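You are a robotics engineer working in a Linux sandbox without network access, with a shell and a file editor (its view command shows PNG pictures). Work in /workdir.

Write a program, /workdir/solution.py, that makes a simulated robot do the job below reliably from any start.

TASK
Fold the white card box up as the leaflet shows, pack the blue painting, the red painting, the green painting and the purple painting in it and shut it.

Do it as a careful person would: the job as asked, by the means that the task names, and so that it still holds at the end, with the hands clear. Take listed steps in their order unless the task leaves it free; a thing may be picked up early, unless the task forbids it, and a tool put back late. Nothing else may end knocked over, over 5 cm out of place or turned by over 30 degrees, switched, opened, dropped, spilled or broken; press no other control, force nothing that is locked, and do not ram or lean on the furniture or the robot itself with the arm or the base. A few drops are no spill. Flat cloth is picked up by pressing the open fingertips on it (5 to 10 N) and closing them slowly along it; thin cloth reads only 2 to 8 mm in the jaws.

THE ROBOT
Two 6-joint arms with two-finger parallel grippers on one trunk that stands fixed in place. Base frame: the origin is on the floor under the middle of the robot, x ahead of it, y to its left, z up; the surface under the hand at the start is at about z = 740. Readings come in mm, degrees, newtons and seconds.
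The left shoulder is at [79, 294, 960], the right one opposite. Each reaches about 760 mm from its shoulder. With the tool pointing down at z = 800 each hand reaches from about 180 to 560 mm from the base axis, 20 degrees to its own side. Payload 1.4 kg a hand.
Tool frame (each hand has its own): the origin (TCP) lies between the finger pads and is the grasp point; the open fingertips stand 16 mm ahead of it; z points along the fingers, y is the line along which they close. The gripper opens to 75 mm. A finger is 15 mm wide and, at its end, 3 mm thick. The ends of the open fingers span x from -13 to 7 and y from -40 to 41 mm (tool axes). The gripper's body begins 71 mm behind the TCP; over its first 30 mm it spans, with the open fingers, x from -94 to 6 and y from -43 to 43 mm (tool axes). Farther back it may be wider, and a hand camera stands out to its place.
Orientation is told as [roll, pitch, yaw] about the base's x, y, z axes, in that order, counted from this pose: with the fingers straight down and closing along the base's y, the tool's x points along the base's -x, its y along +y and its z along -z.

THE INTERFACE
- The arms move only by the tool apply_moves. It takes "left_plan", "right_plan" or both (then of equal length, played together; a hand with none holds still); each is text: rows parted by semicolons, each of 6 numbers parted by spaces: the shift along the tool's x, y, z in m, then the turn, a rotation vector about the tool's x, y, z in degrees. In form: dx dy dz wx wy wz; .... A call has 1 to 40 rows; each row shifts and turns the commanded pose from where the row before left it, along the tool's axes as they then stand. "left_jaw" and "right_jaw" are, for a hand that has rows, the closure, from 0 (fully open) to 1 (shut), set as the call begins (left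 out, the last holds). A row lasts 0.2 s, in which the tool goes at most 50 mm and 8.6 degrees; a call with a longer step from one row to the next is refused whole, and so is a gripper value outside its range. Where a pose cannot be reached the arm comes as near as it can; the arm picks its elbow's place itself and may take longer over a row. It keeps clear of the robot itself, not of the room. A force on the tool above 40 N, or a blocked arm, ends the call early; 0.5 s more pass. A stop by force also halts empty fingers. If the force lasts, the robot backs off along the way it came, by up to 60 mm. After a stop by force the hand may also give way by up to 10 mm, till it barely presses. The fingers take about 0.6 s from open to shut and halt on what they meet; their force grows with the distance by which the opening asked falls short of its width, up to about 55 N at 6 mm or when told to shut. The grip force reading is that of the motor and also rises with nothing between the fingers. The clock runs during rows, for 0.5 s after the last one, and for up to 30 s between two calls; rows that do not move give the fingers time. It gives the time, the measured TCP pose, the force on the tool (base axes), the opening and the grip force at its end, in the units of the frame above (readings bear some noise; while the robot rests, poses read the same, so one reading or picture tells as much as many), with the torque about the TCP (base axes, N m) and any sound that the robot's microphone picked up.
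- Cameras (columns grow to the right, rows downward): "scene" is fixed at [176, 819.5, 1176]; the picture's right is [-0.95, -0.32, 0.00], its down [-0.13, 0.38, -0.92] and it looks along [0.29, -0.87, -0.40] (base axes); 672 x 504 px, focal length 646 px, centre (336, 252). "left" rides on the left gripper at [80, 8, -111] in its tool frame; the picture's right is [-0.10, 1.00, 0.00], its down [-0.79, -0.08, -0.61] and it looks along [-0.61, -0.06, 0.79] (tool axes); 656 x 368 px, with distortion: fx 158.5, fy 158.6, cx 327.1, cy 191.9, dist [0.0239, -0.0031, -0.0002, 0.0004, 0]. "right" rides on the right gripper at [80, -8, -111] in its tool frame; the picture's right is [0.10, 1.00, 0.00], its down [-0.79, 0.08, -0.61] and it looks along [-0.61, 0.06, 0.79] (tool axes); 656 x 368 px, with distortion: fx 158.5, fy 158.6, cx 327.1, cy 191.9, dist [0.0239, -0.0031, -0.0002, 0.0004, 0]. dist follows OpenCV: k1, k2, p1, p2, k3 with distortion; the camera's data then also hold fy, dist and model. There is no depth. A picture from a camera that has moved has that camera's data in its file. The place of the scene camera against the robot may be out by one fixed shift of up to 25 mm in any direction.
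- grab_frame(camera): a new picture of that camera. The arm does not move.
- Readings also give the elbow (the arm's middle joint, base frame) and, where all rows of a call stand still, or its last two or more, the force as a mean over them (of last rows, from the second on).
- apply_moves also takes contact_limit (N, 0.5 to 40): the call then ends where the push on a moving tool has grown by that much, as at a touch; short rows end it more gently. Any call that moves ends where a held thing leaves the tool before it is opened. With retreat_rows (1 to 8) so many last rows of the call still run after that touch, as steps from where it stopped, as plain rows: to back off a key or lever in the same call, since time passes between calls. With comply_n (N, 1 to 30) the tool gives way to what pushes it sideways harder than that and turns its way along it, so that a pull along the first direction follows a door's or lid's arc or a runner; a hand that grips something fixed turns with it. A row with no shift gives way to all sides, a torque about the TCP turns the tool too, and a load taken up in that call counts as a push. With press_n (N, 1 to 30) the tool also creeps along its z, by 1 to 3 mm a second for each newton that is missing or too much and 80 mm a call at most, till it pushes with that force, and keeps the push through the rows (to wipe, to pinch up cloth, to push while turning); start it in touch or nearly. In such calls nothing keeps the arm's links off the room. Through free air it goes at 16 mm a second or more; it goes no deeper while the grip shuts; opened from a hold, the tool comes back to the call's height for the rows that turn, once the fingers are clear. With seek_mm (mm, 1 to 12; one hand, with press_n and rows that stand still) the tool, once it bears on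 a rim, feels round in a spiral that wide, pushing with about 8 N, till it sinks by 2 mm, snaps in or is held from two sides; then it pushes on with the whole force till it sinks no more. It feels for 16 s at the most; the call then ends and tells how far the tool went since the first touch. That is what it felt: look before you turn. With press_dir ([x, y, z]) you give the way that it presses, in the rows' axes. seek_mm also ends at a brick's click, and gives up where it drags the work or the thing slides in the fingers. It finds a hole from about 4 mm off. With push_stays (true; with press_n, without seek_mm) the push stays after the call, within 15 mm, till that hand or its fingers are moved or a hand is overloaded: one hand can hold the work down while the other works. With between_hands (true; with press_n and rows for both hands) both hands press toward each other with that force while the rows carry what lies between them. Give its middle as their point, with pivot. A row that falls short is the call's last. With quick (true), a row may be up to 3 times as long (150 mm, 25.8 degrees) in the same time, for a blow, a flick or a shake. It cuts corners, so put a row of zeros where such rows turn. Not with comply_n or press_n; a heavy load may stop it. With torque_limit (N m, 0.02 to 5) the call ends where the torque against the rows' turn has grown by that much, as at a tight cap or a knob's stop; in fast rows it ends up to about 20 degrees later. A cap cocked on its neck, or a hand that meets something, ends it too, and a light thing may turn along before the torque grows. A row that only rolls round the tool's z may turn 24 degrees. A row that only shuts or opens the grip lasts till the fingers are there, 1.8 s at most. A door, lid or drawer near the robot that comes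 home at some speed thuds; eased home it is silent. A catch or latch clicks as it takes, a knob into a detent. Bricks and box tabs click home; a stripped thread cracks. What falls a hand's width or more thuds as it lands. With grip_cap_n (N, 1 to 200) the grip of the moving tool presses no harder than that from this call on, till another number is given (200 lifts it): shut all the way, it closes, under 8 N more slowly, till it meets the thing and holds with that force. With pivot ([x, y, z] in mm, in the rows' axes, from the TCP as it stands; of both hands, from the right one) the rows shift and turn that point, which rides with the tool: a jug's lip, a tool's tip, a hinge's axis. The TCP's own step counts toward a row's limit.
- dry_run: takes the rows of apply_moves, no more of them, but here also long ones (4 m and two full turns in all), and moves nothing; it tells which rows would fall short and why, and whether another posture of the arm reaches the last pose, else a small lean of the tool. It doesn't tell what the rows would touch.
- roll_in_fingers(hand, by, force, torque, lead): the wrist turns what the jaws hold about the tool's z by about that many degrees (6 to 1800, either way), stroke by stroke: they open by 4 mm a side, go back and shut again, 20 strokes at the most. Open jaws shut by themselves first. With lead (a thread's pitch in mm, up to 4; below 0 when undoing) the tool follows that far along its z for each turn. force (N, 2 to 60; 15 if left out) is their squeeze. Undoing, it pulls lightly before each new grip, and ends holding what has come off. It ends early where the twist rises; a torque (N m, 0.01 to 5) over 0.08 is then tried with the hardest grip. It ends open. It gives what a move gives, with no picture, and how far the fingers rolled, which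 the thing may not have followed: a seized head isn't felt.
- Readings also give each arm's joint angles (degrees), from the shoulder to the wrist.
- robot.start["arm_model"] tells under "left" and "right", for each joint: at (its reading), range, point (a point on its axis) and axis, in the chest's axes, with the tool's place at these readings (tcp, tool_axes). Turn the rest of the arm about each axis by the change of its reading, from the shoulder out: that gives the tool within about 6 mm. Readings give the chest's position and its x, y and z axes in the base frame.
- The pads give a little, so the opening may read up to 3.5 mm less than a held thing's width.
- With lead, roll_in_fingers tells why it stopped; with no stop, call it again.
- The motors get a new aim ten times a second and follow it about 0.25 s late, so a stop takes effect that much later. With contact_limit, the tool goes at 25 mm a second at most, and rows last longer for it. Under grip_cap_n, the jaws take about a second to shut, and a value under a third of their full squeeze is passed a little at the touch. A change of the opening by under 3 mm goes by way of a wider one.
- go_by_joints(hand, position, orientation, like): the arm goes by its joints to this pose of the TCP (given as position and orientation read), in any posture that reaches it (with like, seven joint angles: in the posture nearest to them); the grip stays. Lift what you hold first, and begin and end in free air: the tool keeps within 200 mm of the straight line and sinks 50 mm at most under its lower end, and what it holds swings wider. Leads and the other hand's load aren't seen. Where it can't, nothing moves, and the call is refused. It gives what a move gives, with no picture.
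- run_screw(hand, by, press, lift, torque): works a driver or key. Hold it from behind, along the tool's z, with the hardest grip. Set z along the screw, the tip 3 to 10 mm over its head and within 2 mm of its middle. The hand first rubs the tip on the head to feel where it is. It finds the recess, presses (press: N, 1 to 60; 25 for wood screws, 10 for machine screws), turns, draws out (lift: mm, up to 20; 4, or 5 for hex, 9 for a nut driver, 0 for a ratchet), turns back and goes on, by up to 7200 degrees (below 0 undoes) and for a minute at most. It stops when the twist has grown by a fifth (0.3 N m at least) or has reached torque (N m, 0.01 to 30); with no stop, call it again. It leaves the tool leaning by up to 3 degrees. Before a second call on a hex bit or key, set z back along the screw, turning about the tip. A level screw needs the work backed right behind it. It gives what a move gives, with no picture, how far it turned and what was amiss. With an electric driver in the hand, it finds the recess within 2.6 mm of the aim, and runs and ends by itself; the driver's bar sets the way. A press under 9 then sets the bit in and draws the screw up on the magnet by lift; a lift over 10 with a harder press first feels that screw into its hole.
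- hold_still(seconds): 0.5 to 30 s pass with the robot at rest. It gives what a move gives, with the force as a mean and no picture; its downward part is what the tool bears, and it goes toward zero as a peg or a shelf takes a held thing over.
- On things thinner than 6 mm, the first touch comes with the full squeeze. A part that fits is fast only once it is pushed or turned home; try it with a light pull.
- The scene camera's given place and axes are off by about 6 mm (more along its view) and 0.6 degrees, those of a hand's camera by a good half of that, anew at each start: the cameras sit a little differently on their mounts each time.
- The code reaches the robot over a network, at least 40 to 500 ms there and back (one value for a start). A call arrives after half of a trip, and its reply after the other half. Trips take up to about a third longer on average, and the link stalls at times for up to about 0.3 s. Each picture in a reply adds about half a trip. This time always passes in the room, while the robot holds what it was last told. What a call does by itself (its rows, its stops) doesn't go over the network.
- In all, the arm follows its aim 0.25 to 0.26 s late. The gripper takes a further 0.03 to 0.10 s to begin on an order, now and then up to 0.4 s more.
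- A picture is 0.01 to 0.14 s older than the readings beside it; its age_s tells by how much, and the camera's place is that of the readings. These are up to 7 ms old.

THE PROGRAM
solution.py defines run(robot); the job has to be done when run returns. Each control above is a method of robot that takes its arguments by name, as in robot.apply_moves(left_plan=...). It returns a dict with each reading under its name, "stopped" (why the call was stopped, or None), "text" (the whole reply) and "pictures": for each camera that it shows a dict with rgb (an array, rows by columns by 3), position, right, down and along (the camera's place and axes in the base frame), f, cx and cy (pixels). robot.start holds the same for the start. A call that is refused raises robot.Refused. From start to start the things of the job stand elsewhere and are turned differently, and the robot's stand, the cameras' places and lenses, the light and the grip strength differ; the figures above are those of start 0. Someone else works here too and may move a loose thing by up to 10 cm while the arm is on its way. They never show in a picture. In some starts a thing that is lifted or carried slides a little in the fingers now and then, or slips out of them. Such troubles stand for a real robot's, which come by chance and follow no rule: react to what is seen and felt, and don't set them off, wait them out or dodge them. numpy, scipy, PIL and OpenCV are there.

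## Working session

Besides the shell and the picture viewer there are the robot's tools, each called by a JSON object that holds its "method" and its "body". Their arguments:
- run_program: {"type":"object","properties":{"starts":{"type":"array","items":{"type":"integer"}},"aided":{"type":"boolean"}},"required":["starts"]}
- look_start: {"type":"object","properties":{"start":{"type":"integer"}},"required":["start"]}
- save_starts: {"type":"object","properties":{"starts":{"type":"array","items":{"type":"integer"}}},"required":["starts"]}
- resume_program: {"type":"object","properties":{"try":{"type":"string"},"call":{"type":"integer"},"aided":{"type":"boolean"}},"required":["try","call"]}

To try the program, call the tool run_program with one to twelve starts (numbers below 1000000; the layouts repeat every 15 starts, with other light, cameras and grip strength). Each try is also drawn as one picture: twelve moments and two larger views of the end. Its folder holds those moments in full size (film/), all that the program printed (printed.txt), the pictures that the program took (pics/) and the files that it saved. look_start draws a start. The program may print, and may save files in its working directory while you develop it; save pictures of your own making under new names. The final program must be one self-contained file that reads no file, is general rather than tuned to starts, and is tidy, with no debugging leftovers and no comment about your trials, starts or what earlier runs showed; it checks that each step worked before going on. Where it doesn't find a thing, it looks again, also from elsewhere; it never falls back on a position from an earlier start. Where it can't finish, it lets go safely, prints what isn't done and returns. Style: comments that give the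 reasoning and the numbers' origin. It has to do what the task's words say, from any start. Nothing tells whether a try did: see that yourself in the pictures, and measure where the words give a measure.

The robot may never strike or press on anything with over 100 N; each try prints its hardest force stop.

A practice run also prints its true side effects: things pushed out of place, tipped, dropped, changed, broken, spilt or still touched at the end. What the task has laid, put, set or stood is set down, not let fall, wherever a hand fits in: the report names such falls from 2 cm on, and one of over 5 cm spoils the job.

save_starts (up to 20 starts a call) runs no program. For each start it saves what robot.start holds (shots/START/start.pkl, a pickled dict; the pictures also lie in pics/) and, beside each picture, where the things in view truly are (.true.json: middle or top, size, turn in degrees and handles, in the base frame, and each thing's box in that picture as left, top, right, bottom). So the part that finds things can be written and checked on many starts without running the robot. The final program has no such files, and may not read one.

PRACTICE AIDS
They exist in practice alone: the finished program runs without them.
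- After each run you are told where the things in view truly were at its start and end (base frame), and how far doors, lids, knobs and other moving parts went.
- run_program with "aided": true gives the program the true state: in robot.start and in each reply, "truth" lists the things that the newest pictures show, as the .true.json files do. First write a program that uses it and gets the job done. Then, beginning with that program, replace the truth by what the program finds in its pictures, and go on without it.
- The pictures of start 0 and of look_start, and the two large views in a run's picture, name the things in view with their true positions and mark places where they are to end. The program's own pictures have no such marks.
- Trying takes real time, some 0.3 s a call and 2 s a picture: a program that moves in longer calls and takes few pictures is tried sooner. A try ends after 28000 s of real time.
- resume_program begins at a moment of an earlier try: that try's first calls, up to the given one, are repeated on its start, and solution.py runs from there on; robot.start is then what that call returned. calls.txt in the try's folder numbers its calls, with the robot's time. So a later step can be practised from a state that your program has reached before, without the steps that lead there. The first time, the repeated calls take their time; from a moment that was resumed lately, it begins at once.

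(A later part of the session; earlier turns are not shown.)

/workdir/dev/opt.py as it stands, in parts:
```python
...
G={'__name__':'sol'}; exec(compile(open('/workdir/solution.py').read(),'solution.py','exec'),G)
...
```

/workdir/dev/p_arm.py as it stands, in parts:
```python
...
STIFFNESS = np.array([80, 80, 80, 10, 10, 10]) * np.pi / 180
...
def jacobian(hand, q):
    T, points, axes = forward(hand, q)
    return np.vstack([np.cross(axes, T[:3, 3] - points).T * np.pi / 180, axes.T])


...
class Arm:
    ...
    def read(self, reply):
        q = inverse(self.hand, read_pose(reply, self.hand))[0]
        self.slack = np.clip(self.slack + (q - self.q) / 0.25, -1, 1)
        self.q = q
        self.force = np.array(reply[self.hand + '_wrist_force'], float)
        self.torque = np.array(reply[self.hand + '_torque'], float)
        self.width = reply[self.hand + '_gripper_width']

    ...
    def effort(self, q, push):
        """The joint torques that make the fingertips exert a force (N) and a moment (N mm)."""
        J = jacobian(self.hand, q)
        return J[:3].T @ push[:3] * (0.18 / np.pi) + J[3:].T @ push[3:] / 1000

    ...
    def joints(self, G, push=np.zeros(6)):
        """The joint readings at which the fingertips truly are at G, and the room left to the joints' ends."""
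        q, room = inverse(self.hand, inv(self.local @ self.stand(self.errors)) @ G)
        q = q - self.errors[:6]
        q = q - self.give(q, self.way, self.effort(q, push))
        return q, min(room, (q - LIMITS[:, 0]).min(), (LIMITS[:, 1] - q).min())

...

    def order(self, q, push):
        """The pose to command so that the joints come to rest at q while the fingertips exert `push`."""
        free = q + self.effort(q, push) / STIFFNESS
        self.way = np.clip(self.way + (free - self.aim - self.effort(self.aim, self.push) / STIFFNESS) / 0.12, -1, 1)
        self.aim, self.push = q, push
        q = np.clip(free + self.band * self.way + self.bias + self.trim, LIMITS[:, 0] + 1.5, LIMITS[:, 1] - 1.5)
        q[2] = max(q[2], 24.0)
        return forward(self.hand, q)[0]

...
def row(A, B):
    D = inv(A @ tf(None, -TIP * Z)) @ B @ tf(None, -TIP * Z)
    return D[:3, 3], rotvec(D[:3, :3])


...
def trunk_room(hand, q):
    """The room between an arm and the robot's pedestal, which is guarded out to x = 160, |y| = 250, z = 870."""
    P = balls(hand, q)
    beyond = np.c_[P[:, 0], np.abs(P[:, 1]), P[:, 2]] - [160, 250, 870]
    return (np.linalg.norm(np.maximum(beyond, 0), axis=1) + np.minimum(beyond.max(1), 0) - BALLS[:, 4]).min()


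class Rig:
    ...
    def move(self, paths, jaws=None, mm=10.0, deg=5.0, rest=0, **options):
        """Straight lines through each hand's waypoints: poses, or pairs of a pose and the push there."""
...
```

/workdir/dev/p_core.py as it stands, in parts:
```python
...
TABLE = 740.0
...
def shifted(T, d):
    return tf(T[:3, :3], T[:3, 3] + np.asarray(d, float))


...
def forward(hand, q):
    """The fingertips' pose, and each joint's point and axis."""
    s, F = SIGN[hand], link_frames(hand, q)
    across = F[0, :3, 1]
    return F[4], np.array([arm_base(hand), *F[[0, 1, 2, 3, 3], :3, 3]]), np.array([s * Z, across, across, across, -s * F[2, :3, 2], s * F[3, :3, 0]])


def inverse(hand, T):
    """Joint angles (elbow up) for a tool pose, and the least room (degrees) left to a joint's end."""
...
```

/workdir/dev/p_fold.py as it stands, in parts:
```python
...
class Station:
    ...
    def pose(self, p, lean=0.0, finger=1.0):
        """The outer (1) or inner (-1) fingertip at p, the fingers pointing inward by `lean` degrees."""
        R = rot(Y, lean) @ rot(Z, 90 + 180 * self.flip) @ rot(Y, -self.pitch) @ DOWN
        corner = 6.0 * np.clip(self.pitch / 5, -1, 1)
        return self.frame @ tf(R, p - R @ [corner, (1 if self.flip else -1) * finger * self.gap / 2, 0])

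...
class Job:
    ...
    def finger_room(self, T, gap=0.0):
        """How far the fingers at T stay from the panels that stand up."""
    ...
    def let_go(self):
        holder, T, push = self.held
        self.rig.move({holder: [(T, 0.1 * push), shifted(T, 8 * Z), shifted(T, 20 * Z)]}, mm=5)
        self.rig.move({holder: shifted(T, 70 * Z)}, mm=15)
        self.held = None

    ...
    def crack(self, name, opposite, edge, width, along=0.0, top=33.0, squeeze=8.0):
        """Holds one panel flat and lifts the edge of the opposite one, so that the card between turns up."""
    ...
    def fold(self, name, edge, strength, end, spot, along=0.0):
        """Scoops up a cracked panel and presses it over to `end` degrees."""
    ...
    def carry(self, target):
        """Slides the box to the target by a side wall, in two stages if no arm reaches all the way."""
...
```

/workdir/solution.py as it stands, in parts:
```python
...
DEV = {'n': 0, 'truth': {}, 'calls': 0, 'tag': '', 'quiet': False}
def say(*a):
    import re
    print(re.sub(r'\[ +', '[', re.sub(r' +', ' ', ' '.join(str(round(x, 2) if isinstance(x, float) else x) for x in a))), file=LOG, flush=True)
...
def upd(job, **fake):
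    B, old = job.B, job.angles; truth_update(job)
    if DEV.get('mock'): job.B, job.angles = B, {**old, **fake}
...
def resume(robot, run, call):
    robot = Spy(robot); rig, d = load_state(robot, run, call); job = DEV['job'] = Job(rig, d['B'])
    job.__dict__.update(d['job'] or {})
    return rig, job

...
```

```bash
cd /workdir/dev; cat p_fold.py; cat e23.py; cat mk.sh lg.sh mock.py opt.py
```

```text
# ---------------------------------------------------------------- folding

def unit(deg):
    return np.array([np.cos(np.radians(deg)), 0.0, np.sin(np.radians(deg))])


def other(hand):
    return HANDS[1 - HANDS.index(hand)]


class Station:
    """A hand at work across a crease. Its frame has x outward over the flat panel, y along the crease and z up."""

    def __init__(self, arm, frame, gap, flip, pitch=0.0):
        self.arm, self.frame, self.gap, self.flip, self.pitch = arm, frame, gap, flip, pitch

    def pose(self, p, lean=0.0, finger=1.0):
        """The outer (1) or inner (-1) fingertip at p, the fingers pointing inward by `lean` degrees."""
        R = rot(Y, lean) @ rot(Z, 90 + 180 * self.flip) @ rot(Y, -self.pitch) @ DOWN
        corner = 6.0 * np.clip(self.pitch / 5, -1, 1)
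        return self.frame @ tf(R, p - R @ [corner, (1 if self.flip else -1) * finger * self.gap / 2, 0])

    def tip(self, finger=1.0):
        corner = 6.0 * np.clip(self.pitch / 5, -1, 1)
        return ap(inv(self.frame) @ self.arm.pose, [corner, (1 if self.flip else -1) * finger * self.gap / 2, 0])

    def at(self, p, lean=0.0, push=(0, 0, 0), finger=1.0):
        T = self.pose(np.asarray(p, float), lean, finger)
        force = self.frame[:3, :3] @ push
        return T, np.r_[force, np.cross(ap(self.frame, p) - T[:3, 3], force)]


def station(arm, frame, gap, places, pitch=0.0):
    """The way round, and the least change of pitch, at which the arm reaches all these (place, lean)."""
    def merit(s):
        room = min(arm.room(s.pose(np.array(p, float), lean)) for p, lean in places)
        return min(room, 10) - 0.1 * abs(s.pitch - pitch) + 0.01 * min(room, 40)
    return max((Station(arm, frame, gap, flip, p) for flip in (False, True) for p in range(-10, 36, 5)), key=merit)


def finger_points(gap):
    """Points on the outline of the fingers, up to 55 mm from their tips."""
    return np.array([(x, side * (gap / 2 + 3 + 0.3 * d), -d) for d in range(0, 56, 8) for x in np.linspace(-6 - d - 2.3 * max(0, d - 40), 6, 2 + d // 7) for side in (-1, 1)])


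class Job:
    def __init__(self, rig, B):
        self.rig, self.B, self.angles = rig, B, {}
        self.held = None

    def crease(self, name, along=0.0):
        parent, point, axis = PANELS[name][:3]
        flat = tf(np.array([np.cross(Z, axis), -axis, Z]).T, np.array([*point, 0]) + np.abs(axis) * along)
        return self.B @ frames(self.angles)[parent] @ flat

    def spots(self, frame, across, along):
        """A grid of places in a crease's frame, in the floor's coordinates."""
        return [ap(inv(self.B) @ frame, [u, v, 0])[:2] for u in across for v in along]

    def nearer(self, frame):
        """The hand on whose side the frame's x points."""
        return 'left' if frame[1, 0] > 0 else 'right'

    def finger_room(self, T, gap=0.0):
        """How far the fingers at T stay from the panels that stand up."""
        P, least = ap(inv(self.B) @ T, finger_points(gap)), 50.0
        for name, F in frames(self.angles).items():
            outline = np.array(PANELS[name][3])
            if ap(F, np.c_[outline, 0 * outline[:, 0]])[:, 2].max() > 15:
                Q = ap(inv(F), P) - CARD / 2 * Z
                beyond = np.maximum(0, np.maximum(outline.min(0) - Q[:, :2], Q[:, :2] - outline.max(0)))
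                least = min(least, np.linalg.norm(np.c_[beyond, Q[:, 2]], axis=1).min())
        return least

    def stance(self, hand, poses, busy, force):
        """Of these poses for a pressing hand, the one with most room to the other arm on its way, the joints' ends and the walls."""
        arm, push = self.rig[hand], -force * np.r_[Z, 0, 0, 0]
        busy = np.array([balls(other(hand), self.rig[other(hand)].joints(T)[0]) for T in busy])

        def merit(T):
            q, room = arm.joints(T)
            if room < 3:
                return room - 100
            told = q + arm.effort(q, push) / STIFFNESS
            gaps = [(cdist(balls(hand, j), busy.reshape(-1, 3)) - BALLS[:, 4:] - np.tile(BALLS[:, 4], len(busy))).min() for j in (q, told)]
            room = min(room, inverse(hand, forward(hand, told)[0])[1], arm.room(shifted(T, 70 * Z)))
            least = min(*gaps, 3 * room, trunk_room(hand, told), 45)
            return (min(least, 3 * self.finger_room(T) - 6) if T[2, 3] < TABLE + 30 else least) + 10 * -T[2, 2]
        T = max(poses, key=merit)
        say('hold', ap(inv(self.B), T[:3, 3]), merit(T))
        return shifted(T, Z * (6 * abs(T[2, 0]) + 3 * abs(T[2, 1])))

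    def bear_down(self, hand, T, force):
        push = -force * np.r_[Z, 0, 0, 0]
        self.rig.move({hand: [shifted(T, 20 * Z), shifted(T, 3 * Z)]}, mm=9)
        self.rig.move({hand: [(T, push * 2 / force), (T, push)]}, mm=3)
        self.held = (hand, T, push)

    def begin(self, hand, gap, path, spots, force=24.0):
        """Brings a hand to the start of its path, and presses the other one's shut fingers on one of the spots."""
        holder = other(hand)
        tilts = [np.eye(3)] + [rot(rot(Z, a + yaw_of(self.B)) @ X, lean) for a in range(0, 360, 45) for lean in (15, 28)]
        heading = np.degrees(np.arctan2(*(self.B[:3, 3] - arm_base(holder))[1::-1]))
        T = self.stance(holder, (tf(tilt @ rot(Z, heading + turn) @ DOWN, ap(self.B, [*spot, CARD])) for spot in spots for turn in range(-90, 91, 30) for tilt in tilts), path, force)
        self.rig.travel({hand: path[0], holder: shifted(T, 60 * Z)}, {hand: gap, holder: 0})
        self.bear_down(holder, T, force)
        look(self)

    def work(self, hand, path, jaws=None, **options):
        """Moves one hand while the other leans against half of its sideways push."""
        path = path if isinstance(path, list) else [path]
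        holder, T, push = self.held
        return self.rig.move({hand: path, holder: [(T, push - np.r_[0.5 * w[1][:2], 0, 0, 0, 0]) for w in path]}, None if jaws is None else {hand: jaws}, **options)

    def let_go(self):
        holder, T, push = self.held
        self.rig.move({holder: [(T, 0.1 * push), shifted(T, 8 * Z), shifted(T, 20 * Z)]}, mm=5)
        self.rig.move({holder: shifted(T, 70 * Z)}, mm=15)
        self.held = None

    def follow(self, s, steps, force, most, slack=4.0, finger=1.0):
        """Takes the fingertip through (place, lean, direction of the push), pushing as hard as it takes."""
        for p, lean, way in steps:
            for _ in range(5):
                self.work(s.arm.hand, s.at(p, lean, force * way, finger), mm=4, deg=4, rest=1)
                lag = (p - s.tip(finger)) @ way
                force = np.clip(force + 0.2 * lag, 0, most)
                if lag < slack or force == most:
                    break
        return force

    def crack(self, name, opposite, edge, width, along=0.0, top=33.0, squeeze=8.0):
        """Holds one panel flat and lifts the edge of the opposite one, so that the card between turns up."""
        frame, reach, lean = self.crease(opposite, along), edge + width, 8
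        hand = self.nearer(frame)

        def arc(a, squeeze, out=0.0):
            return s.at((reach + out) * unit(a) - width * X, lean, min(a / 15, 1) * 250 / reach * unit(a + 90) - squeeze * unit(a))
        s = station(self.rig[hand], frame, 45, [((edge + 10, 0, 0), lean), (reach * unit(top) - width * X, lean)])
        self.begin(hand, s.gap, [s.pose([edge + 9, 0, 50], lean), arc(0, 0)[0], arc(top, 0)[0]], self.spots(frame, [-width - 0.7 * edge], [0]))
        self.rig.move({hand: [s.at([edge + 9, 0, 20], lean), s.at([edge + 9, 0, 5], lean)]}, mm=9)
        self.rig.move({hand: s.at([edge + 9, 0, 0], lean, -2.5 * Z)}, mm=3)
        self.work(hand, s.at([edge, 0, 0], lean, -4 * Z - 4 * X), mm=3, rest=1)
        self.work(hand, s.at([edge, 0, 0], lean, -4 * Z - squeeze * X), mm=3)
        reached = 0.0
        for a, pace in ((0.06, 3), (0.3, 7), (0.52, 8), (0.75, 8), (1, 8)):
            self.work(hand, arc(a * top, squeeze), mm=pace)
            x, _, z = s.tip() + width * X
            if np.hypot(x, z) < reach - 18:
                self.work(hand, s.at((x - width, 0, z + 15), lean), mm=10)
                break
            reached = np.degrees(np.arctan2(z, x))
        else:
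            self.work(hand, [arc(0.7 * top, squeeze), arc(0.4 * top, squeeze), arc(0.35 * top, 0, 3), arc(0.35 * top, 0, 16)], mm=10)
        self.let_go()
        say('crack', name, reached)
        return reached

    def fold(self, name, edge, strength, end, spot, along=0.0):
        """Scoops up a cracked panel and presses it over to `end` degrees."""
        frame = self.crease(name, along)
        hand, r = self.nearer(frame), edge - 9
        s = station(self.rig[hand], frame, 30, [((edge + 9, 0, 0), 20), ((-r, 0, 10), 8)])
        self.begin(hand, s.gap, [s.pose([edge + 9, 0, 50], 20), s.pose(30 * Z, 5), s.pose(r * unit(end), 8)], self.spots(frame, [spot], [0]))
        self.rig.move({hand: [s.at([edge + 9, 0, 20], 20), s.at([edge + 9, 0, 5], 20)]}, mm=9)
        self.rig.move({hand: s.at([edge + 9, 0, 1], 20, -1.5 * Z)}, mm=3)
        rise = [(0.9, 0.05, 20, -0.7, 0), (0.84, 0.16, 20, -1.3, 0.6), (0.72, 0.35, 20, -1.3, 0.7), (0.53, 0.53, 12, -1.0, 0.4), (0.3, 0.68, 5, -0.7, 0.1), (0, 0.72, 5, -0.6, 0)]
        rise = [s.at([x * edge, 0, z * edge], lean, strength * np.array([fx, 0, fz])) for x, z, lean, fx, fz in rise]
        self.work(hand, rise[0], mm=3.5, rest=1)
        self.work(hand, rise[1:], mm=3.5, rest=1)
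        steps = [(r * unit(a) + 1.5 * Z - 1.5 * unit(a + 90), 8, unit(a + 90)) for a in np.linspace(105, end, 4)]
        force = self.follow(s, steps, strength, 2.2 * strength, 2)
        back = steps[-2::-1] + [(r * unit(75), 8, -X)]
        self.work(hand, [s.at(p, lean, way * 0.5 * force * max(0, 1 - k / 3)) for k, (p, lean, way) in enumerate(back)] + [s.at(back[-1][0] + 40 * Z + 10 * X, 8)], mm=6)

    def tuck(self, name, end=164.0):
        """Grips an ear and turns it about its crease until it nearly meets its side wall."""
        side, (_, y), axis = PANELS[name][:3]
        frame = self.crease(side)
        hand, r = self.nearer(frame), 44 if name.startswith("ear") else 41
        way = np.sign(y * frame[:3, 1] @ self.B[:3, 1])
        s = Station(self.rig[hand], frame, 0, way < 0, 15)
        flat, wall = s.pose(np.array([2.0, way * (abs(y) + r), 23]), 4), self.B @ frames({side: 86})[side]

        def turned(e):
            return wall @ about(axis, e, [0, y, CARD / 2]) @ inv(wall) @ flat
        first = self.angles.get(name, 0.0)
        spots = self.spots(frame, [-125, -150], -way * np.array([0, 35, 105, 140])) + self.spots(frame, [-170], -way * np.array([105, 140]))
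        self.begin(hand, 30, [shifted(turned(first), 45 * Z)] + [turned(e) for e in np.linspace(first, end, 9)], spots, 18)
        self.rig.move({hand: turned(first)}, mm=9)
        self.rig.move({hand: turned(first)}, {hand: 0}, rest=3, grip_cap_n=25)
        self.rig.move({hand: [turned(e) for e in np.linspace(first, end, 12)[1:]]}, mm=8, deg=7.5, rest=2)
        self.rig.move({hand: [turned(e) for e in np.linspace(end, 92, 6)[1:]]}, mm=8, deg=7.5)
        self.drop_wall(hand, turned(92))
        self.let_go()

    def take_wall(self, s, moves=(), spots=None):
        """Grips the wall at a station, with the other hand holding one of the spots if any are given; returns the hand's pose."""
        hand, G = s.arm.hand, s.pose(np.array([2 + s.gap / 2, 0, 18]), 4)
        if spots:
            self.begin(hand, s.gap, [shifted(G, 50 * Z)] + [M @ G for M in moves], spots)
        else:
            self.rig.travel({hand: shifted(G, 50 * Z), other(hand): PARK[other(hand)]}, {hand: s.gap})
        self.rig.move({hand: G}, mm=8)
        self.rig.move({hand: G}, {hand: 0}, rest=4, grip_cap_n=20)
        return G

    def handle(self, moves, hands=HANDS, sides=('sideR', 'sideL'), along=0.0):
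        """The station at a side wall from which an arm best follows these moves of the box, and its joints' room."""
        def room(s):
            G = s.pose(np.array([2 + s.gap / 2, 0, 18]), 4)
            return min(s.arm.room(T) for T in [shifted(G, 50 * Z)] + [M @ G for M in moves] + [shifted(moves[-1] @ G, 50 * Z)])
        options = [Station(self.rig[hand], self.crease(side, along), 36, flip, pitch) for hand in hands for side in sides for flip in (False, True) for pitch in (0, 12, 24)]
        s = max(options, key=lambda s: min(room(s), 25) - 0.4 * s.pitch)
        return s, room(s)

    def drop_wall(self, hand, G):
        self.rig.move({hand: G}, {hand: 30}, rest=1, grip_cap_n=200)
        self.rig.move({hand: G @ tf(None, -50 * Z)}, mm=12)

    def carry(self, target):
        """Slides the box to the target by a side wall, in two stages if no arm reaches all the way."""
        moves = [blend(self.B, target, t) @ inv(self.B) for t in np.linspace(0, 1, 7)]
        s, room = self.handle(moves)
        if room < 5 and abs(wrap(yaw_of(target) - yaw_of(self.B))) > 30:
            self.carry(blend(self.B, target, 0.5))
            return self.carry(target)
        G, hand = self.take_wall(s), s.arm.hand
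        self.rig.move({hand: [M @ G for M in moves[1:]]}, mm=10, deg=3.5)
        self.drop_wall(hand, moves[-1] @ G)
        self.B = target

    def heave(self, name, spots, hand, side, along, top=34.0):
        """Holds a panel flat at one of the spots and turns the tray up about that panel's crease, by a side wall."""
        frame = self.crease(name)
        moves = [frame @ about(Y, a, CARD / 2 * Z) @ inv(frame) for a in (0, top / 2, top)]
        G = self.take_wall(self.handle(moves, [hand], [side], along)[0], moves, spots)
        lever = np.linalg.norm(ap(inv(frame), G[:3, 3])[[0, 2]])

        def turned(a):
            M = frame @ about(Y, a, CARD / 2 * Z) @ inv(frame)
            return M @ G, M[:3, 2] * min(a / 15, 1) * (260 / lever + 0.4)
        self.work(hand, [turned(a * top) for a in (0.33, 0.67, 1)], mm=8, deg=3, rest=1)
        self.work(hand, [turned(a * top) for a in (0.67, 0.4)] + [(turned(0.3 * top)[0], np.zeros(3))], mm=8, deg=3)
        self.let_go()
        self.rig.move({hand: G}, mm=6, deg=3)
        self.drop_wall(hand, G)

    def front_station(self):
        frame = self.crease('front')
        hand = self.nearer(frame)
        s = station(self.rig[hand], frame, 30, [((100, 0, 0), 15), ((0, 0, 80), 5), ((45, 0, 15), -15)])
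        s.frame = shifted(frame, 8 * s.pose(np.zeros(3))[:3, 0] * [1, 1, 0])
        return s, hand

    def hold_for_front(self, s, path):
        self.begin(s.arm.hand, s.gap, path, [(x, y) for x in (-40, 0, 40) for y in (35, 50)], 30)

    def crease_roll(self):
        """Lifts the front upright, grips its end and swings it back down, so that the wall's top creases bend; then presses them flat."""
        (s, hand), edge = self.front_station(), 91.3
        self.hold_for_front(s, [s.pose([edge + 10, 0, 50], 15), s.pose([0, 0, 80], 8), s.pose([15, 0, 58], 0), s.pose([34, 0, 3], -25, -1), s.pose([-20, 0, 50], 20, -1), s.pose([0, 0, 5], 0)])
        self.rig.move({hand: [s.at([edge + 10, 0, 20], 15), s.at([edge + 10, 0, 2], 15)]}, mm=8)
        for part in ((6,), (18, 30), (42, 54), (66, 78)):
            self.work(hand, [s.at(edge * unit(a) - [2.5, 0, min(10, 4 + a / 2)], np.interp(a, [50, 90], [15, 8]), min(a / 18, 1) * 2.6 * unit(a + 90) - np.interp(a, [30, 70], [3.5, 0]) * unit(a)) for a in part], mm=6, rest=1)
        s.gap = 16

        def bent(front, lean, force):
            return s.at(1.5 * Z + 34 * unit(front) + 1.5 * unit(front + 90), lean, force * unit(0.7 * front - 90), -1)
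        self.work(hand, s.at([-8, 0, 60], 4, -3 * X, -1), s.gap, mm=6)
        self.work(hand, s.at([-6, 0, 35], 0, -2 * X, -1), mm=6)
        s.gap = 20
        self.work(hand, [bent(*p) for p in ((72, -6, 1.5), (60, -12, 4), (45, -16, 8), (30, -20, 11), (15, -24, 13), (0, -25, 15))], s.gap, mm=4, rest=1)
        s.gap = 40
        self.work(hand, [bent(10, -5, 5), bent(25, 5, 0), s.at([25, 0, 50], 15, finger=-1), s.at([35, 0, 85], 20, finger=-1)], s.gap, mm=7)

    def roll_front(self):
        """Sweeps the inner wall over with the inner fingertip, the outer finger following to back the front wall, and pinches the two."""
        s, hand = self.front_station()
        s.gap = 40

        def touch(front, bend, r=29.0):
            return 1.5 * Z + 43.2 * unit(front) + 6.5 * unit(front + min(bend - 8, 90)) + r * unit(front + bend) + np.interp(bend, [60, 120], [4.5, 1.5]) * unit(front + bend - 90)
        first = touch(self.angles['front'], self.angles['inner'] + self.angles['top']) + 18 * X
        path = [s.pose(first + 45 * Z, 20, -1), s.pose(first, 20, -1), s.pose(touch(70, 70), 20, -1), s.pose(touch(90, 170), 0, -1)]
        if self.held:
            self.rig.move({hand: path[0]}, {hand: s.gap})
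        else:
            self.hold_for_front(s, path)
        self.rig.move({hand: path[1]}, mm=9)
        for front, bend, lean, force, way in ((45, 56, 20, 1.5, 180), (65, 68, 20, 3, 205), (78, 80, 20, 4.5, 232), (86, 92, 18, 6, 255), (89, 104, 14, 7.5, 268)):
            self.work(hand, s.at(touch(front, bend), lean, force * unit(way), -1), mm=4, rest=1)
        self.pinch_front(s, hand)

    def pinch_front(self, s, hand):
        s.gap = 32
        self.work(hand, [s.at([1.5, 0, z], lean, -8 * Z - X) for z, lean in ((31, 6), (25, 0))], s.gap, mm=4, rest=1)
        s.gap = 15
        self.work(hand, s.at([1.5, 0, 22], 0, -8 * Z - X), 0, mm=4, rest=3)
        s.gap = 29
        self.work(hand, [s.at([1.5, 0, z], 0, -press * Z - X) for z, press in ((20, 7), (5, 5))], s.gap, mm=4, rest=1)
        s.gap = 9.5
        self.work(hand, s.at([1.5, 0, 6], 0, -X), 0, mm=4, rest=3)
        self.seat_front(s, hand)

    def seat_front(self, s, hand):
        """Slides the lightly shut fingers down the wall until its tabs click, and presses them home."""
        self.rig.heard = ''
        for _ in range(3):
            self.work(hand, s.at([1.5, 0, 14], 0, 4 * Z), 0, mm=3, rest=2, grip_cap_n=9)
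            self.work(hand, s.at([1.5, 0, 3], 0, -18 * Z), 0, mm=3, rest=2, grip_cap_n=18)
            if 'click' in self.rig.heard:
                break
        wall, s.gap = s.tip(0)[0], 22
        self.work(hand, [s.at([wall, 0, z], 0, finger=0) for z in (6, 60)], s.gap, mm=9, grip_cap_n=200)
        s.gap = 4
        self.work(hand, [s.at([wall - 2, 0, z], 0, -press * Z, 0) for z, press in ((56, 0), (48, 1), (46, 26))], s.gap, mm=3, rest=1)
        self.work(hand, [s.at([wall - 2, 0, z], 0, finger=0) for z in (46, 75)], mm=8)
        self.let_go()

    def grasp(self, hand, P, target):
        """The hand's poses for taking a painting from P and leaving it at the target, leaning no more than the reach asks."""
        def best_way_round(T, pitch, roll):
            ways = [T @ tool([0, 0, 3 + 6 * unit(abs(pitch))[2] + 25 * unit(abs(roll))[2]], flip, pitch, roll) for flip in (0, 180)]
            return max(((min(self.rig[hand].room(shifted(G, h * Z)) for h in (0, 50)), G) for G in ways), key=lambda way: way[0])

        def option(pitch, roll):
            (a, G), (b, end) = best_way_round(P, pitch, roll), best_way_round(target, pitch, roll)
            return min(a, b, 6) - 0.08 * abs(pitch) - 0.5 * abs(roll), G, end
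        return max((option(p, r) for p in range(-30, 41, 10) for r in range(-12, 13, 4)), key=lambda o: o[0])[1:]

    def shift_painting(self, hand, P, target, height):
        G, end = self.grasp(hand, P, target)
        self.rig.travel({hand: shifted(G, 50 * Z), other(hand): PARK[other(hand)]}, {hand: 72})
        self.rig.move({hand: shifted(G, 20 * Z)}, mm=10)
        self.rig.settle(hand, within=1.5)
        self.rig.move({hand: G}, mm=6)
        self.rig.move({hand: G}, {hand: 0}, rest=4, grip_cap_n=25)
        say('grip', self.rig[hand].width)
        lift = [shifted(T, Z * (height + TABLE - Q[2, 3])) for T, Q in ((G, P), (end, target))]
        self.rig.move({hand: lift[0]}, mm=10)
        self.rig.fly({hand: lift[1]})
        self.rig.move({hand: [shifted(end, 4 * Z), (end, -2 * Z)]}, mm=6)
        self.rig.move({hand: end}, {hand: 60}, rest=1, grip_cap_n=200)
        self.rig.move({hand: shifted(end, 55 * Z)}, mm=12)

def run(robot):
    rig,job=resume(robot,30,260); upd(job)
    DEV['tag']='pre'; job.crease_roll(); upd(job,front=24,top=50,inner=0)
    DEV['tag']='roll'; job.roll_front(); upd(job)
#!/bin/bash
cd /workdir/dev; cat p_core.py p_see.py p_arm.py p_cal.py p_fold.py p_dev.py "$@" > ../solution.py; python3 -m py_compile ../solution.py
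#!/bin/bash
# lg.sh [from-call] [to-call] : tail of the newest log
f=$(ls -d /workdir/runs/* | tail -1); [ -n "$RUN" ] && f=$(ls -d /workdir/runs/$RUN* | tail -1)
awk -v a=${1:-0} -v b=${2:-99999} '/^#/{n=substr($1,2)+0} n>=a&&n<=b' $f/log.txt | grep -v '^survey' | sed 's/\[0 0 0\] F/ F/' | cut -c1-${W:-190}; tail -5 $f/printed.txt
# offline: runs solution.py against a robot that lands exactly on its aim; prints warnings only
import os,sys,pickle,gc,numpy as np
os.makedirs('/tmp/mock',exist_ok=True); os.chdir('/tmp/mock')
G={'__name__':'sol'}; exec(compile(open('/workdir/solution.py').read(),'solution.py','exec'),G)
class M:
    Refused=RuntimeError
    start=pickle.load(open('/workdir/shots/%s/start.pkl'%(sys.argv[1] if len(sys.argv)>1 else 13),'rb'))
    w={'left':75,'right':75}
    def rep(s):
        rig=G['DEV']['job'].rig; r={'time_s':0,'text':'','stopped':None,'pictures':s.start['pictures']}
        for h in G['HANDS']:
            T=G['forward'](h,rig[h].aim)[0]
            r[h+'_position']=T[:3,3]-G['TIP']*T[:3,2]; r[h+'_orientation']=G['Ro'].from_matrix(T[:3,:3]@G['DOWN']).as_euler('xyz',degrees=True)
            r[h+'_wrist_force']=-rig[h].push[:3]; r[h+'_torque']=[0,0,0]; r[h+'_gripper_width']=s.w[h]; r[h+'_finger_force']=0
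        return r
    def apply_moves(s,**k):
        for h in s.w:
            if h+'_jaw' in k: s.w[h]=75*(1-k[h+'_jaw'])
        return s.rep()
    def grab_frame(s,camera): return s.rep()
    def hold_still(s,seconds): return s.rep()
    def go_by_joints(s,**k): return s.rep()
G['DEV']['mock']=True
try: G['run'](M())
finally:
    L=open('log.txt').read().split('\n'); print(len(L),'lines'); last=''
    for k,v in G['DEV'].get('min',{}).items(): print('%-14s hands %3.0f table %3.0f trunk %3.0f joints %3.0f reach %3.0f'%(k,*v))
# opt.py "step expr" xs ys yaws [angles-dict]: best box poses for a step (ideal arms)
import os,sys,pickle,numpy as np,itertools,multiprocessing as mp
os.environ['OMP_NUM_THREADS']='1'
os.makedirs('/tmp/mock',exist_ok=True); os.chdir('/tmp/mock')
G={'__name__':'sol'}; exec(compile(open('/workdir/solution.py').read(),'solution.py','exec'),G)
class M:
    start=pickle.load(open('/workdir/shots/13/start.pkl','rb'))
def fast(self,plans,jaws=None,**o):
    for h,p in plans.items():
        a=self[h]; a.aim,a.push=p[-1]; a.q=a.aim.copy(); a.told=G['forward'](h,a.q)[0]
        if jaws and h in jaws: a.width=jaws[h]
G['_play']=fast; G['look']=lambda job:None; G['say']=lambda *a:None
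G['Rig'].settle=lambda *a,**k:None
def travel(self,goals,jaws=None,over=None):
    G['Rig'].play(self,{h:[(self[h].joints(T)[0],np.zeros(6))] for h,T in goals.items()},jaws)
    if min(self[h].joints(T)[1] for h,T in goals.items())<-4: raise G['Trouble']
G['Rig'].travel=travel
_mv=G['Rig'].move
G['Rig'].move=lambda self,paths,jaws=None,mm=10,deg=5,rest=0,**o:_mv(self,paths,jaws,mm=60,deg=30)
def one(p):
    G['DEV']['min']={}; rig=G['Rig'](M); job=G['Job'](rig,G['pose'](*p)); job.angles=eval(sys.argv[5]) if len(sys.argv)>5 else dict(sideR=80,sideL=80)
    try: exec(sys.argv[1],G,{'job':job,'rig':rig})
    except G['Trouble']: return (-999,p,None)
    m=G['DEV']['min']['']; return (min(m[0],m[1]-5,m[2]-5,3*m[3],2*m[4]),p,m.round())
with mp.Pool(2) as P: R=P.map(one,list(itertools.product(*[range(*eval(a)) for a in sys.argv[2:5]])))
for r in sorted(R,key=lambda r:-r[0])[:5]: print(round(r[0]),*r[1:])
```

```bash
cd /workdir/dev; cat > e26.py <<'E'

def run(robot):
    rig,job=resume(robot,41,296); upd(job); DEV['brief']=True
    DEV['tag']='carry'; job.carry(pose(380,-60,-90)); upd(job)
    DEV['brief']=False
    DEV['tag']='crackR'; job.crack('wingR','wingL',35.2,174,189); upd(job,wingR=7)
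    DEV['tag']='crackL'; job.crack('wingL','wingR',35.2,174,189); upd(job,wingL=7)
    DEV['tag']='foldR'; job.fold('wingR',35.2,5.5,155,-135,189); job.let_go(); upd(job,wingR=88)
    DEV['tag']='foldL'; job.fold('wingL',35.2,5.5,155,-135,189); job.let_go(); upd(job,wingL=88)
E
./mk.sh e26.py; python3 mock.py; grep -E "CLOSE|REACH|hold" /tmp/mock/log.txt | head -20
```

```text
139 lines
carry          hands   6 table  76 trunk  58 joints  24 reach  27
crackR         hands  66 table  50 trunk  59 joints  29 reach  20
crackL         hands  38 table  72 trunk 114 joints  30 reach  17
foldR          hands  28 table  45 trunk 119 joints  29 reach  12
foldL          hands  16 table  60 trunk 121 joints  29 reach  13
 CLOSE hands 6 body-table 95 trunk 144 carry
hold [111.6 189. 3. ] 54.66
hold [-111.6 189. 3. ] 54.66
hold [-48. 189. 3.] 38.24
hold [48. 189. 3.] 19.31
```

{"method": "resume_program", "body": {"try": "041_start13", "call": 296, "aided": true}}

```text
start 13: the program crashed; ended at 670 s after 28 calls; force stops 0; side effects: art box left dust is still touched; picture: runs/042_start13/film.png
truly, at the start (base frame, mm): white card box middle [405.0, -11.0, 741.0], turned -105.0 degrees; blue painting middle [413.0, 195.0, 748.0], turned -118.0 degrees; white card box inside top [407.0, -11.0, 743.0], turned -105.0 degrees; red painting middle [397.0, -276.0, 748.0], turned 41.0 degrees; green painting middle [638.0, 208.0, 748.0], turned 61.0 degrees; purple painting middle [588.0, -276.0, 748.0], turned 140.0 degrees; white card box left front ear middle [345.0, 122.0, 741.0], turned to -0.0 degrees (shut 90.0, open 0.0); white card box wall top middle [294.0, 19.0, 741.0], turned to -0.0 degrees (shut 90.0, open 0.0); white card box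 inner wall middle [270.0, 25.0, 741.0], turned to 0.0 degrees (shut 90.0, open 0.0); white card box front wall middle [318.0, 12.0, 741.0], turned to -0.0 degrees (shut 90.0, open 0.0); white card box left side middle [435.0, 98.0, 741.0], turned to 0.0 degrees (shut 90.0, open 0.0); white card box right front ear middle [287.0, -96.0, 741.0], turned to -0.0 degrees (shut 90.0, open 0.0); white card box right side middle [376.0, -120.0, 741.0], turned to 0.0 degrees (shut 90.0, open 0.0); white card box left back ear middle [522.0, 75.0, 741.0], turned to 0.0 degrees (shut 90.0, open 0.0); white card box right back ear middle [463.0, -143.0, 741.0], turned to 0.0 degrees (shut 90.0, open 0.0); white card box back wall middle [493.0, -34.0, 741.0], turned to -0.0 degrees (shut 90.0, open 0.0)
truly, at the end (base frame, mm): white card box middle [382.0, -66.0, 742.0], turned -91.0 degrees; blue painting middle [332.0, 406.0, 748.0], turned 179.0 degrees; white card box inside top [384.0, -66.0, 743.0], turned -91.0 degrees; red painting middle [327.0, -411.0, 748.0], turned -1.0 degrees; green painting middle [444.0, 405.0, 748.0], turned 179.0 degrees; purple painting middle [434.0, -412.0, 748.0], turned 179.0 degrees; white card box left lid wing middle [564.0, 33.0, 742.0], turned to -0.2 degrees (shut 90.0, open 0.0); white card box right lid wing middle [559.0, -173.0, 743.0], turned to 6.4 degrees (shut 90.0, open 0.0); white card box left back ear middle [459.0, 1.0, 763.0], turned to 68.6 degrees (shut 90.0, open 0.0); white card box lid middle [559.0, -70.0, 742.0], turned to 0.0 degrees (shut 90.0, open 0.0); white card box right back ear middle [449.0, -135.0, 763.0], turned to 85.0 degrees (shut 90.0, open 0.0); white card box lid flap middle [640.0, -72.0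, 742.0], turned to 0.0 degrees (shut 90.0, open 0.0); white card box back wall middle [473.0, -68.0, 742.0], turned to -0.0 degrees (shut 90.0, open 0.0); white card box left side middle [385.0, 26.0, 763.0], turned to 89.0 degrees (shut 90.0, open 0.0); white card box right side middle [380.0, -158.0, 763.0], turned to 89.0 degrees (shut 90.0, open 0.0); card box leaflet middle [804.0, -26.0, 873.0], turned -90.0 degrees
truly, parts that move: white card box left front ear turns from 90 (shut) to 0 (open) degrees: -0 at the start, -0 to 102.4 on the way, 89.5 at the end; white card box wall top turns from 90 (shut) to 0 (open) degrees: -0 at the start, -0 to 96.7 on the way, 89.2 at the end; white card box inner wall turns from 90 (shut) to 0 (open) degrees: 0 at the start, 0 to 109.8 on the way, 89.9 at the end; white card box front wall turns from 90 (shut) to 0 (open) degrees: -0 at the start, -0 to 90 on the way, 89.3 at the end; white card box left side turns from 90 (shut) to 0 (open) degrees: 0 at the start, 0 to 91.9 on the way, 89 at the end; white card box right front ear turns from 90 (shut) to 0 (open) degrees: -0 at the start, -0 to 89.5 on the way, 89.5 at the end; white card box right side turns from 90 (shut) to 0 (open) degrees: 0 at the start, 0 to 91.8 on the way, 89 at the end; white card box left back ear turns from 90 (shut) to 0 (open) degrees: 0 at the start, 0 to 68.6 on the way, 68.6 at the end
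Traceback (most recent call last):
  File "solution.py", line 1212, in run
    DEV['tag']='crackL'; job.crack('wingL','wingR',35.2,174,189); upd(job,wingL=7)
                         ~~~~~~~~~^^^^^^^^^^^^^^^^^^^^^^^^^^^^^^
  File "solution.py", line 902, in crack
    self.begin(hand, s.gap, [s.pose([edge + 9, 0, 50], lean), arc(0, 0)[0], arc(top, 0)[0]], self.spots(frame, [-width - 0.7 * edge], [0]))
    ~~~~~~~~~~^^^^^^^^^^^^^^^^^^^^^^^^^^^^^^^^^^^^^^^^^^^^^^^^^^^^^^^^^^^^^^^^^^^^^^^^^^^^^^^^^^^^^^^^^^^^^^^^^^^^^^^^^^^^^^^^^^^^^^^^^^^^^
  File "solution.py", line 868, in begin
    self.bear_down(holder, T, force)
    ~~~~~~~~~~~~~~^^^^^^^^^^^^^^^^^^
  File "solution.py", line 858, in bear_down
    self.rig.move({hand: [(T, push * 2 / force), (T, push)]}, mm=3)
    ~~~~~~~~~~~~~^^^^^^^^^^^^^^^^^^^^^^^^^^^^^^^^^^^^^^^^^^^^^^^^^^
  File "solution.py", line 601, in move
    self.play({h: plan + plan[-1:] * rest for h, plan in plans.items()}, jaws, **options)
    ~~~~~~~~~^^^^^^^^^^^^^^^^^^^^^^^^^^^^^^^^^^^^^^^^^^^^^^^^^^^^^^^^^^^^^^^^^^^^^^^^^^^^
  File "solution.py", line 1186, in play
    return _play(self, plans, jaws, **o)
  File "solution.py", line 580, in play
    raise Stopped(reply['stopped'] or 'a place is out of reach')
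<run_path>.Stopped: stopped in row 10 (left hand): the arm was blocked (hand on something outside); the commanded pose is now the measured one
```

```bash
cd /workdir; dev/lg.sh | cut -c1-170; cat runs/042_start13/calls.txt | tail -5 | cut -c1-200
```

```text
#297 look scene earL=89.5 top=89.2 inner=89.9 front=89.3 sideL=89.1 earR?=101.4 sideR=89.1 heelL=68.6 heelR=85.0 wingL?=1.0 wingR?=1.2 box(386 -51 741 y4 t0)
 CLOSE hands 6 body-table 95 trunk 144 carry
#300 carry r[89 3 16] e[-4 -2 -5] F[0 0 0] w2 box(383 -51 747 y4 t4)
#301 carry r[-12 -107 20] e[-4 -1 -1] F[1 0 -1] w2 box(381 -67 749 y-91 t3)
#302 carry r[-12 -106 22] e[-3 -1 0] F[0 0 -2] w30 box(381 -67 742 y-91 t0)
#304 look scene earR=89.5
hold [111.6 189. 3. ] 54.66
#305 crackR r[111 187 67] e[1 -1 2] F[0 0 1] w0 
#306 crackR r[113 185 8] e[2 -4 0] F[1 -1 1] w0 
#307 crackR r[114 182 3] e[3 -7 -2] F[0 -1 27] w0 wingR=-0.2
#308 look scene 
#309 crackR l[-112 194 9] e[-2 0 -2] F[0 0 1] w45 
#310 crackR l[-112 190 5] e[-3 -4 -1] F[0 -1 6] w45 
#311 crackR l[-98 189 5] e[2 -4 0] F[-7 -5 6] w45 
#312 crackR l[-97 189 5] e[3 -5 0] F[-8 1 4] w46 
#313 crackR l[-98 189 6] e[2 -5 -7] F[-7 -1 0] w46 
#314 crackR l[-96 188 31] e[1 -6 -11] F[-8 -1 -1] w46 wingR=6.5 box(381 -68 753 y-91 t7)
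#315 crackR l[-91 189 58] e[0 -6 -10] F[-8 -1 0] w46 wingR=12.7 box(381 -70 764 y-91 t14)
#316 crackR l[-84 188 78] e[-3 -6 -15] F[-9 -1 1] w46 wingL=2.5 wingR=18.1 box(381 -73 773 y-91 t20)
#317 crackR l[-62 188 111] e[5 -6 -9] F[-6 -3 3] w45 wingR=29.5 box(380 -82 791 y-91 t33)
#318 crackR l[-109 196 52] e[1 3 2] F[1 3 -1] w45 wingL=1.4 wingR=0.1 box(382 -66 742 y-91 t0)
#319 crackR r[113 185 21] e[1 -4 -2] F[0 0 -1] w0 wingR=6.4
#320 crackR r[112 186 73] e[1 -3 -1] F[0 1 -1] w0 
crack wingR 31.64
#321 look scene 
hold [-111.6 189. 3. ] 53.83
#322 crackL r[113 190 54] e[2 -5 -2] F[0 2 0] w46 l[-114 189 64] e[0 -1 -2] F[-1 0 2] w0 
#323 crackL l[-113 187 8] e[-1 -1 0] F[0 1 1] w0 
#324 crackL l[-108 197 16] e[3 8 10] F[-2 -2 2] w0 wingL=-0.2
 TEXT #324 ['stopped in row 10 (left hand): the arm was blocked (hand on something outside); the commanded pose is now the measured one']
  File "solution.py", line 1186, in play
    return _play(self, plans, jaws, **o)
  File "solution.py", line 580, in play
    raise Stopped(reply['stopped'] or 'a place is out of reach')
<run_path>.Stopped: stopped in row 10 (left hand): the arm was blocked (hand on something outside); the commanded pose is now the measured one
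320 659.6 s apply_moves
321 659.8 s grab_frame
322 664.4 s apply_moves
323 666.5 s apply_moves
324 669.6 s apply_moves
```

View /workdir/runs/042_start13/film.png

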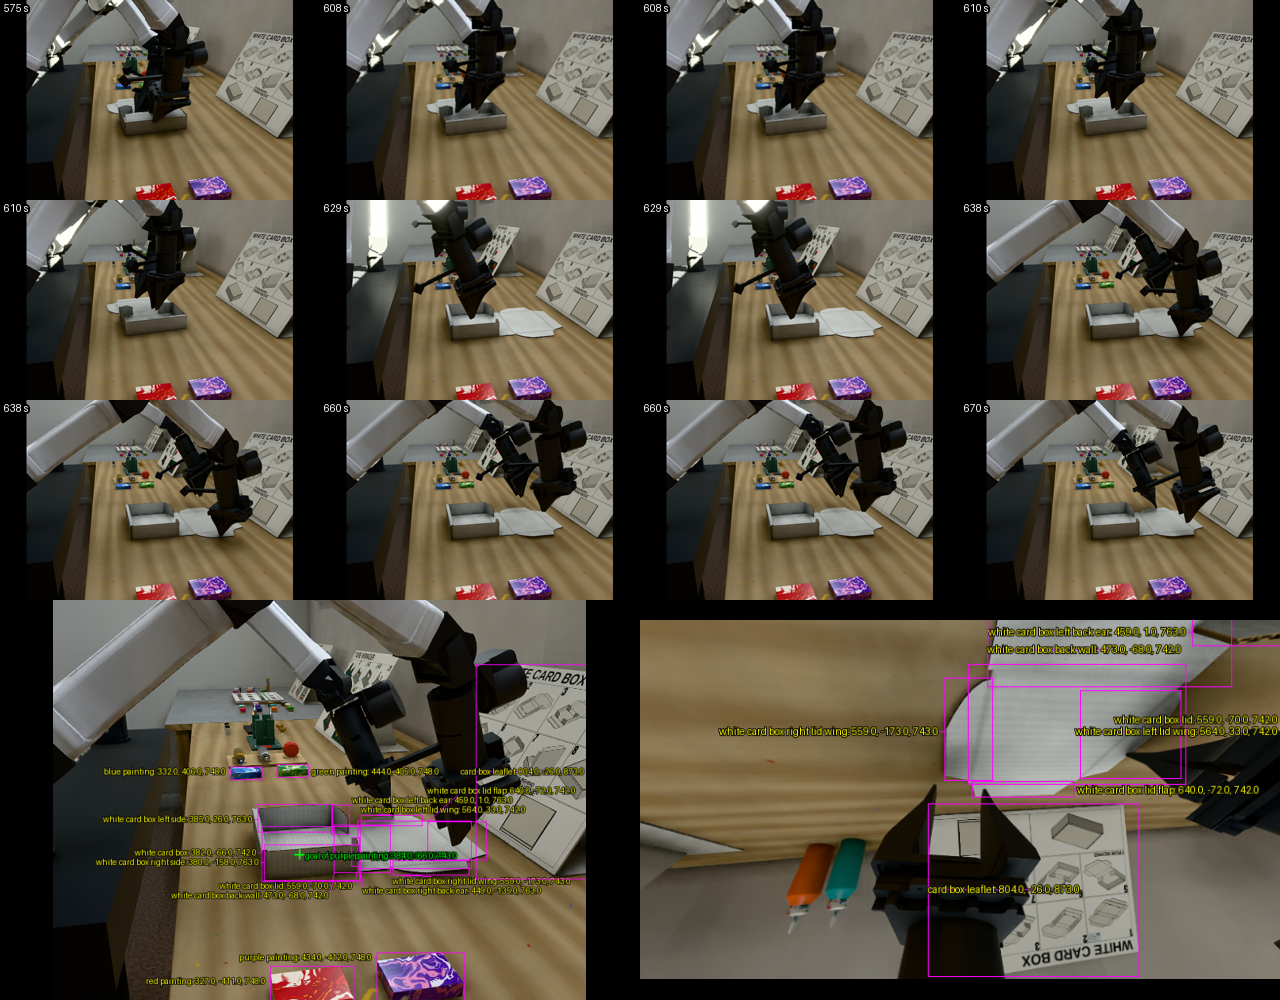

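```bash
cd /workdir/dev; cat lib.py; cat > /tmp/blk.py <<'E'
import sys; sys.path.insert(0,'/workdir/dev')
from lib import *
import glob,pickle
rows=[]
for f in glob.glob('/workdir/runs/0[2-4]*/st/*.pkl'):
    try: d=pickle.load(open(f,'rb'))
    except Exception as e: continue
    for h,a in d['arms'].items():
        T=forward(h,a['q'])[0]; dd,w=row(T,a['told']); qc=inverse(h,a['told'])[0]
        rows.append((np.linalg.norm(dd),np.linalg.norm(w),np.abs(qc-a['q']).max(),np.linalg.norm(a['force']),f[14:],h))
for k in range(3):
    print('--',k)
    for r in sorted(rows,key=lambda r:-r[k])[:6]: print(np.round(r[:4],1),r[4:])
E
python3 /tmp/blk.py; grep -h -o "blocked[^']*" /workdir/runs/*/log.txt | sort | uniq -c; grep -l blocked /workdir/runs/*/log.txt
```

```text
import sys,pickle,glob,json; sys.path.insert(0,'/workdir/dev')
for _p in ['p_core.py','p_see.py','p_arm.py','p_cal.py']: exec(open('/workdir/dev/'+_p).read())
np.set_printoptions(precision=2,suppress=True,linewidth=200)
def overlay(view,C,angles,sc=2):
    im=cv2.resize(view.rgb,None,fx=sc,fy=sc,interpolation=cv2.INTER_CUBIC)
    uv,n,_=visible_edges(view,C,angles)
    for u in uv: cv2.circle(im,(int((u[0]+.5)*sc),int((u[1]+.5)*sc)),1,(255,0,0),-1)
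    return im[...,::-1].copy()
-- 0
[203.9  34.7  18.1   3.3] ('042_start13/st/324.pkl', 'left')
[145.   12.7  24.    1. ] ('024_start13/st/180.pkl', 'left')
[145.   12.4  24.5   0.7] ('024_start13/st/181.pkl', 'left')
[143.9  12.   24.7   1.3] ('024_start13/st/182.pkl', 'left')
[142.3  13.   22.5   0.6] ('024_start13/st/179.pkl', 'left')
[141.3  26.3  25.    0.6] ('034_start13/st/274.pkl', 'left')
-- 1
[203.9  34.7  18.1   3.3] ('042_start13/st/324.pkl', 'left')
[141.3  26.3  25.    0.6] ('034_start13/st/274.pkl', 'left')
[127.2  23.6  23.3   0.5] ('040_start13/st/294.pkl', 'left')
[128.1  23.6  22.1  30.6] ('031_start13/st/273.pkl', 'left')
[128.7  23.4  22.9   0. ] ('032_start13/st/294.pkl', 'left')
[125.9  23.1  21.6  30.2] ('034_start13/st/273.pkl', 'left')
-- 2
[64.2  2.8 46.5  1. ] ('021_start13/st/241.pkl', 'right')
[63.5  2.6 46.4  0.5] ('021_start13/st/239.pkl', 'right')
[63.4  2.6 46.4  1.9] ('021_start13/st/238.pkl', 'right')
[63.8  2.5 46.4  2. ] ('021_start13/st/237.pkl', 'right')
[63.9  2.7 46.4  1.8] ('021_start13/st/240.pkl', 'right')
[65.   3.1 46.4  0.4] ('021_start13/st/243.pkl', 'right')
      1 blocked (h
      2 blocked (hand on something outside); the commanded pose is now the measured one
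/workdir/runs/022_start13/log.txt
/workdir/runs/024_start13/log.txt
/workdir/runs/042_start13/log.txt
```

```bash
cd /workdir/dev; python3 - <<'E'
s=open('p_fold.py').read()
s=s.replace("""            least = min(*gaps, 3 * room, trunk_room(hand, told), 45)
            return (min(least, 3 * self.finger_room(T) - 6) if T[2, 3] < TABLE + 30 else least) + 10 * -T[2, 2]
""","""            least = min(*gaps, 3 * room, trunk_room(hand, told), 45, 25 + 100 * (arm.hardest(T) / force - 1))
            return (min(least, 3 * self.finger_room(T) - 6) if T[2, 3] < TABLE + 30 else least) + 10 * -T[2, 2]
""")
s=s.replace("""        push = -force * np.r_[Z, 0, 0, 0]
        self.rig.move({hand: [shifted(T, 20 * Z), shifted(T, 3 * Z)]}, mm=9)""","""        force = min(force, self.rig[hand].hardest(T))
        say('force', force)
        push = -force * np.r_[Z, 0, 0, 0]
        self.rig.move({hand: [shifted(T, 20 * Z), shifted(T, 3 * Z)]}, mm=9)""")
open('p_fold.py','w').write(s)
s=open('p_arm.py').read()
s=s.replace('''    def order(self, q, push):''','''    def hardest(self, G):
        """The downward push at G that takes a command 130 mm beyond the hand; much farther, the controller calls the arm blocked."""
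        q = self.joints(G)[0]
        return 130 / np.linalg.norm(jacobian(self.hand, q)[:3] @ (self.effort(q, np.r_[Z, 0, 0, 0]) / STIFFNESS))

    def order(self, q, push):''')
open('p_arm.py','w').write(s)
E
sed -i 's/resume(robot,41,296); upd(job); DEV\[.brief.\]=True/resume(robot,42,321)/; /carry/d; /crackR/d' e26.py; cat e26.py; ./mk.sh e26.py; python3 mock.py; grep -E "CLOSE|REACH|hold|force" /tmp/mock/log.txt | head -20
```

```text
def run(robot):
    rig,job=resume(robot,42,321)
    DEV['brief']=False
    DEV['tag']='crackL'; job.crack('wingL','wingR',35.2,174,189); upd(job,wingL=7)
    DEV['tag']='foldR'; job.fold('wingR',35.2,5.5,155,-135,189); job.let_go(); upd(job,wingR=88)
    DEV['tag']='foldL'; job.fold('wingL',35.2,5.5,155,-135,189); job.let_go(); upd(job,wingL=88)
107 lines
crackL         hands  45 table  72 trunk 108 joints  10 reach   0
foldR          hands   2 table  66 trunk 106 joints  10 reach   1
foldL          hands  11 table  44 trunk 116 joints  14 reach   2
hold [-111.6 189. 3. ] 14.48
force 19.4
hold [-48. 189. 3.] 0.36
force 15.98
 CLOSE hands 8 body-table 66 trunk 106 foldR
 CLOSE hands 7 body-table 66 trunk 106 foldR
 CLOSE hands 2 body-table 66 trunk 106 foldR
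 CLOSE hands 2 body-table 66 trunk 106 foldR
 CLOSE hands 4 body-table 66 trunk 106 foldR
 CLOSE hands 2 body-table 66 trunk 106 foldR
hold [48. 189. 3.] 19.73
force 23.74
 CLOSE hands 11 body-table 45 trunk 116 foldL
```

```bash
cd /workdir/dev; python3 - <<'E'
s=open('opt.py').read()
s=s.replace("G['say']=lambda *a:None","G['say']=lambda *a:(FO.append(a[1]) if a[0]=='force' else None)\nFO=[]")
s=s.replace("G['DEV']['min']={}; rig","FO.clear(); G['DEV']['min']={}; rig")
s=s.replace("3*m[3],2*m[4]),p,m.round())","3*m[3],2*m[4],3*(min(FO+[99])-14)),p,m.round(),np.round(FO))")
open('opt.py','w').write(s)
E
A="dict(sideR=89,sideL=89,front=89,top=89,inner=90,earR=90,earL=90,heelR=85,heelL=85)"
time python3 opt.py "job.crack('wingR','wingL',35.2,174,189); job.fold('wingR',35.2,5.5,155,-135,189)" 320,441,40 "(-200,201,50)" "(-150,-29,20)" "$A"
time python3 opt.py "job.crack('wingR','wingL',35.2,174,189); job.fold('wingR',35.2,5.5,155,-135,189)" 500,621,40 "(-100,101,50)" "(50,131,20)" "$A"
```

```text
26 (320, 150, -130) [ 30.  31. 113.  19.  17.] [24. 24.]
21 (360, 150, -110) [ 21.  58. 113.  25.  11.] [24. 24.]
21 (320, 200, -130) [ 29.  27. 111.  10.  10.] [24. 24.]
20 (320, 0, -90) [ 29.  25. 130.  21.  14.] [24. 22.]
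19 (320, -50, -90) [ 30.  27. 116.  17.  11.] [24. 20.]
30 (580, 100, 130) [32. 35. 83. 16. 18.] [24. 24.]
27 (620, 50, 130) [ 31.  32. 123.  17.  18.] [24. 24.]
27 (620, 100, 130) [ 33.  34. 123.  18.  24.] [24. 23.]
27 (580, 50, 130) [32. 33. 59.  9. 16.] [24. 24.]
26 (580, 0, 130) [30. 31. 55. 11. 24.] [24. 24.]
real	0m49.182s
user	1m36.028s
sys	0m0.302s

real	0m42.552s
user	1m20.494s
sys	0m0.170s
```

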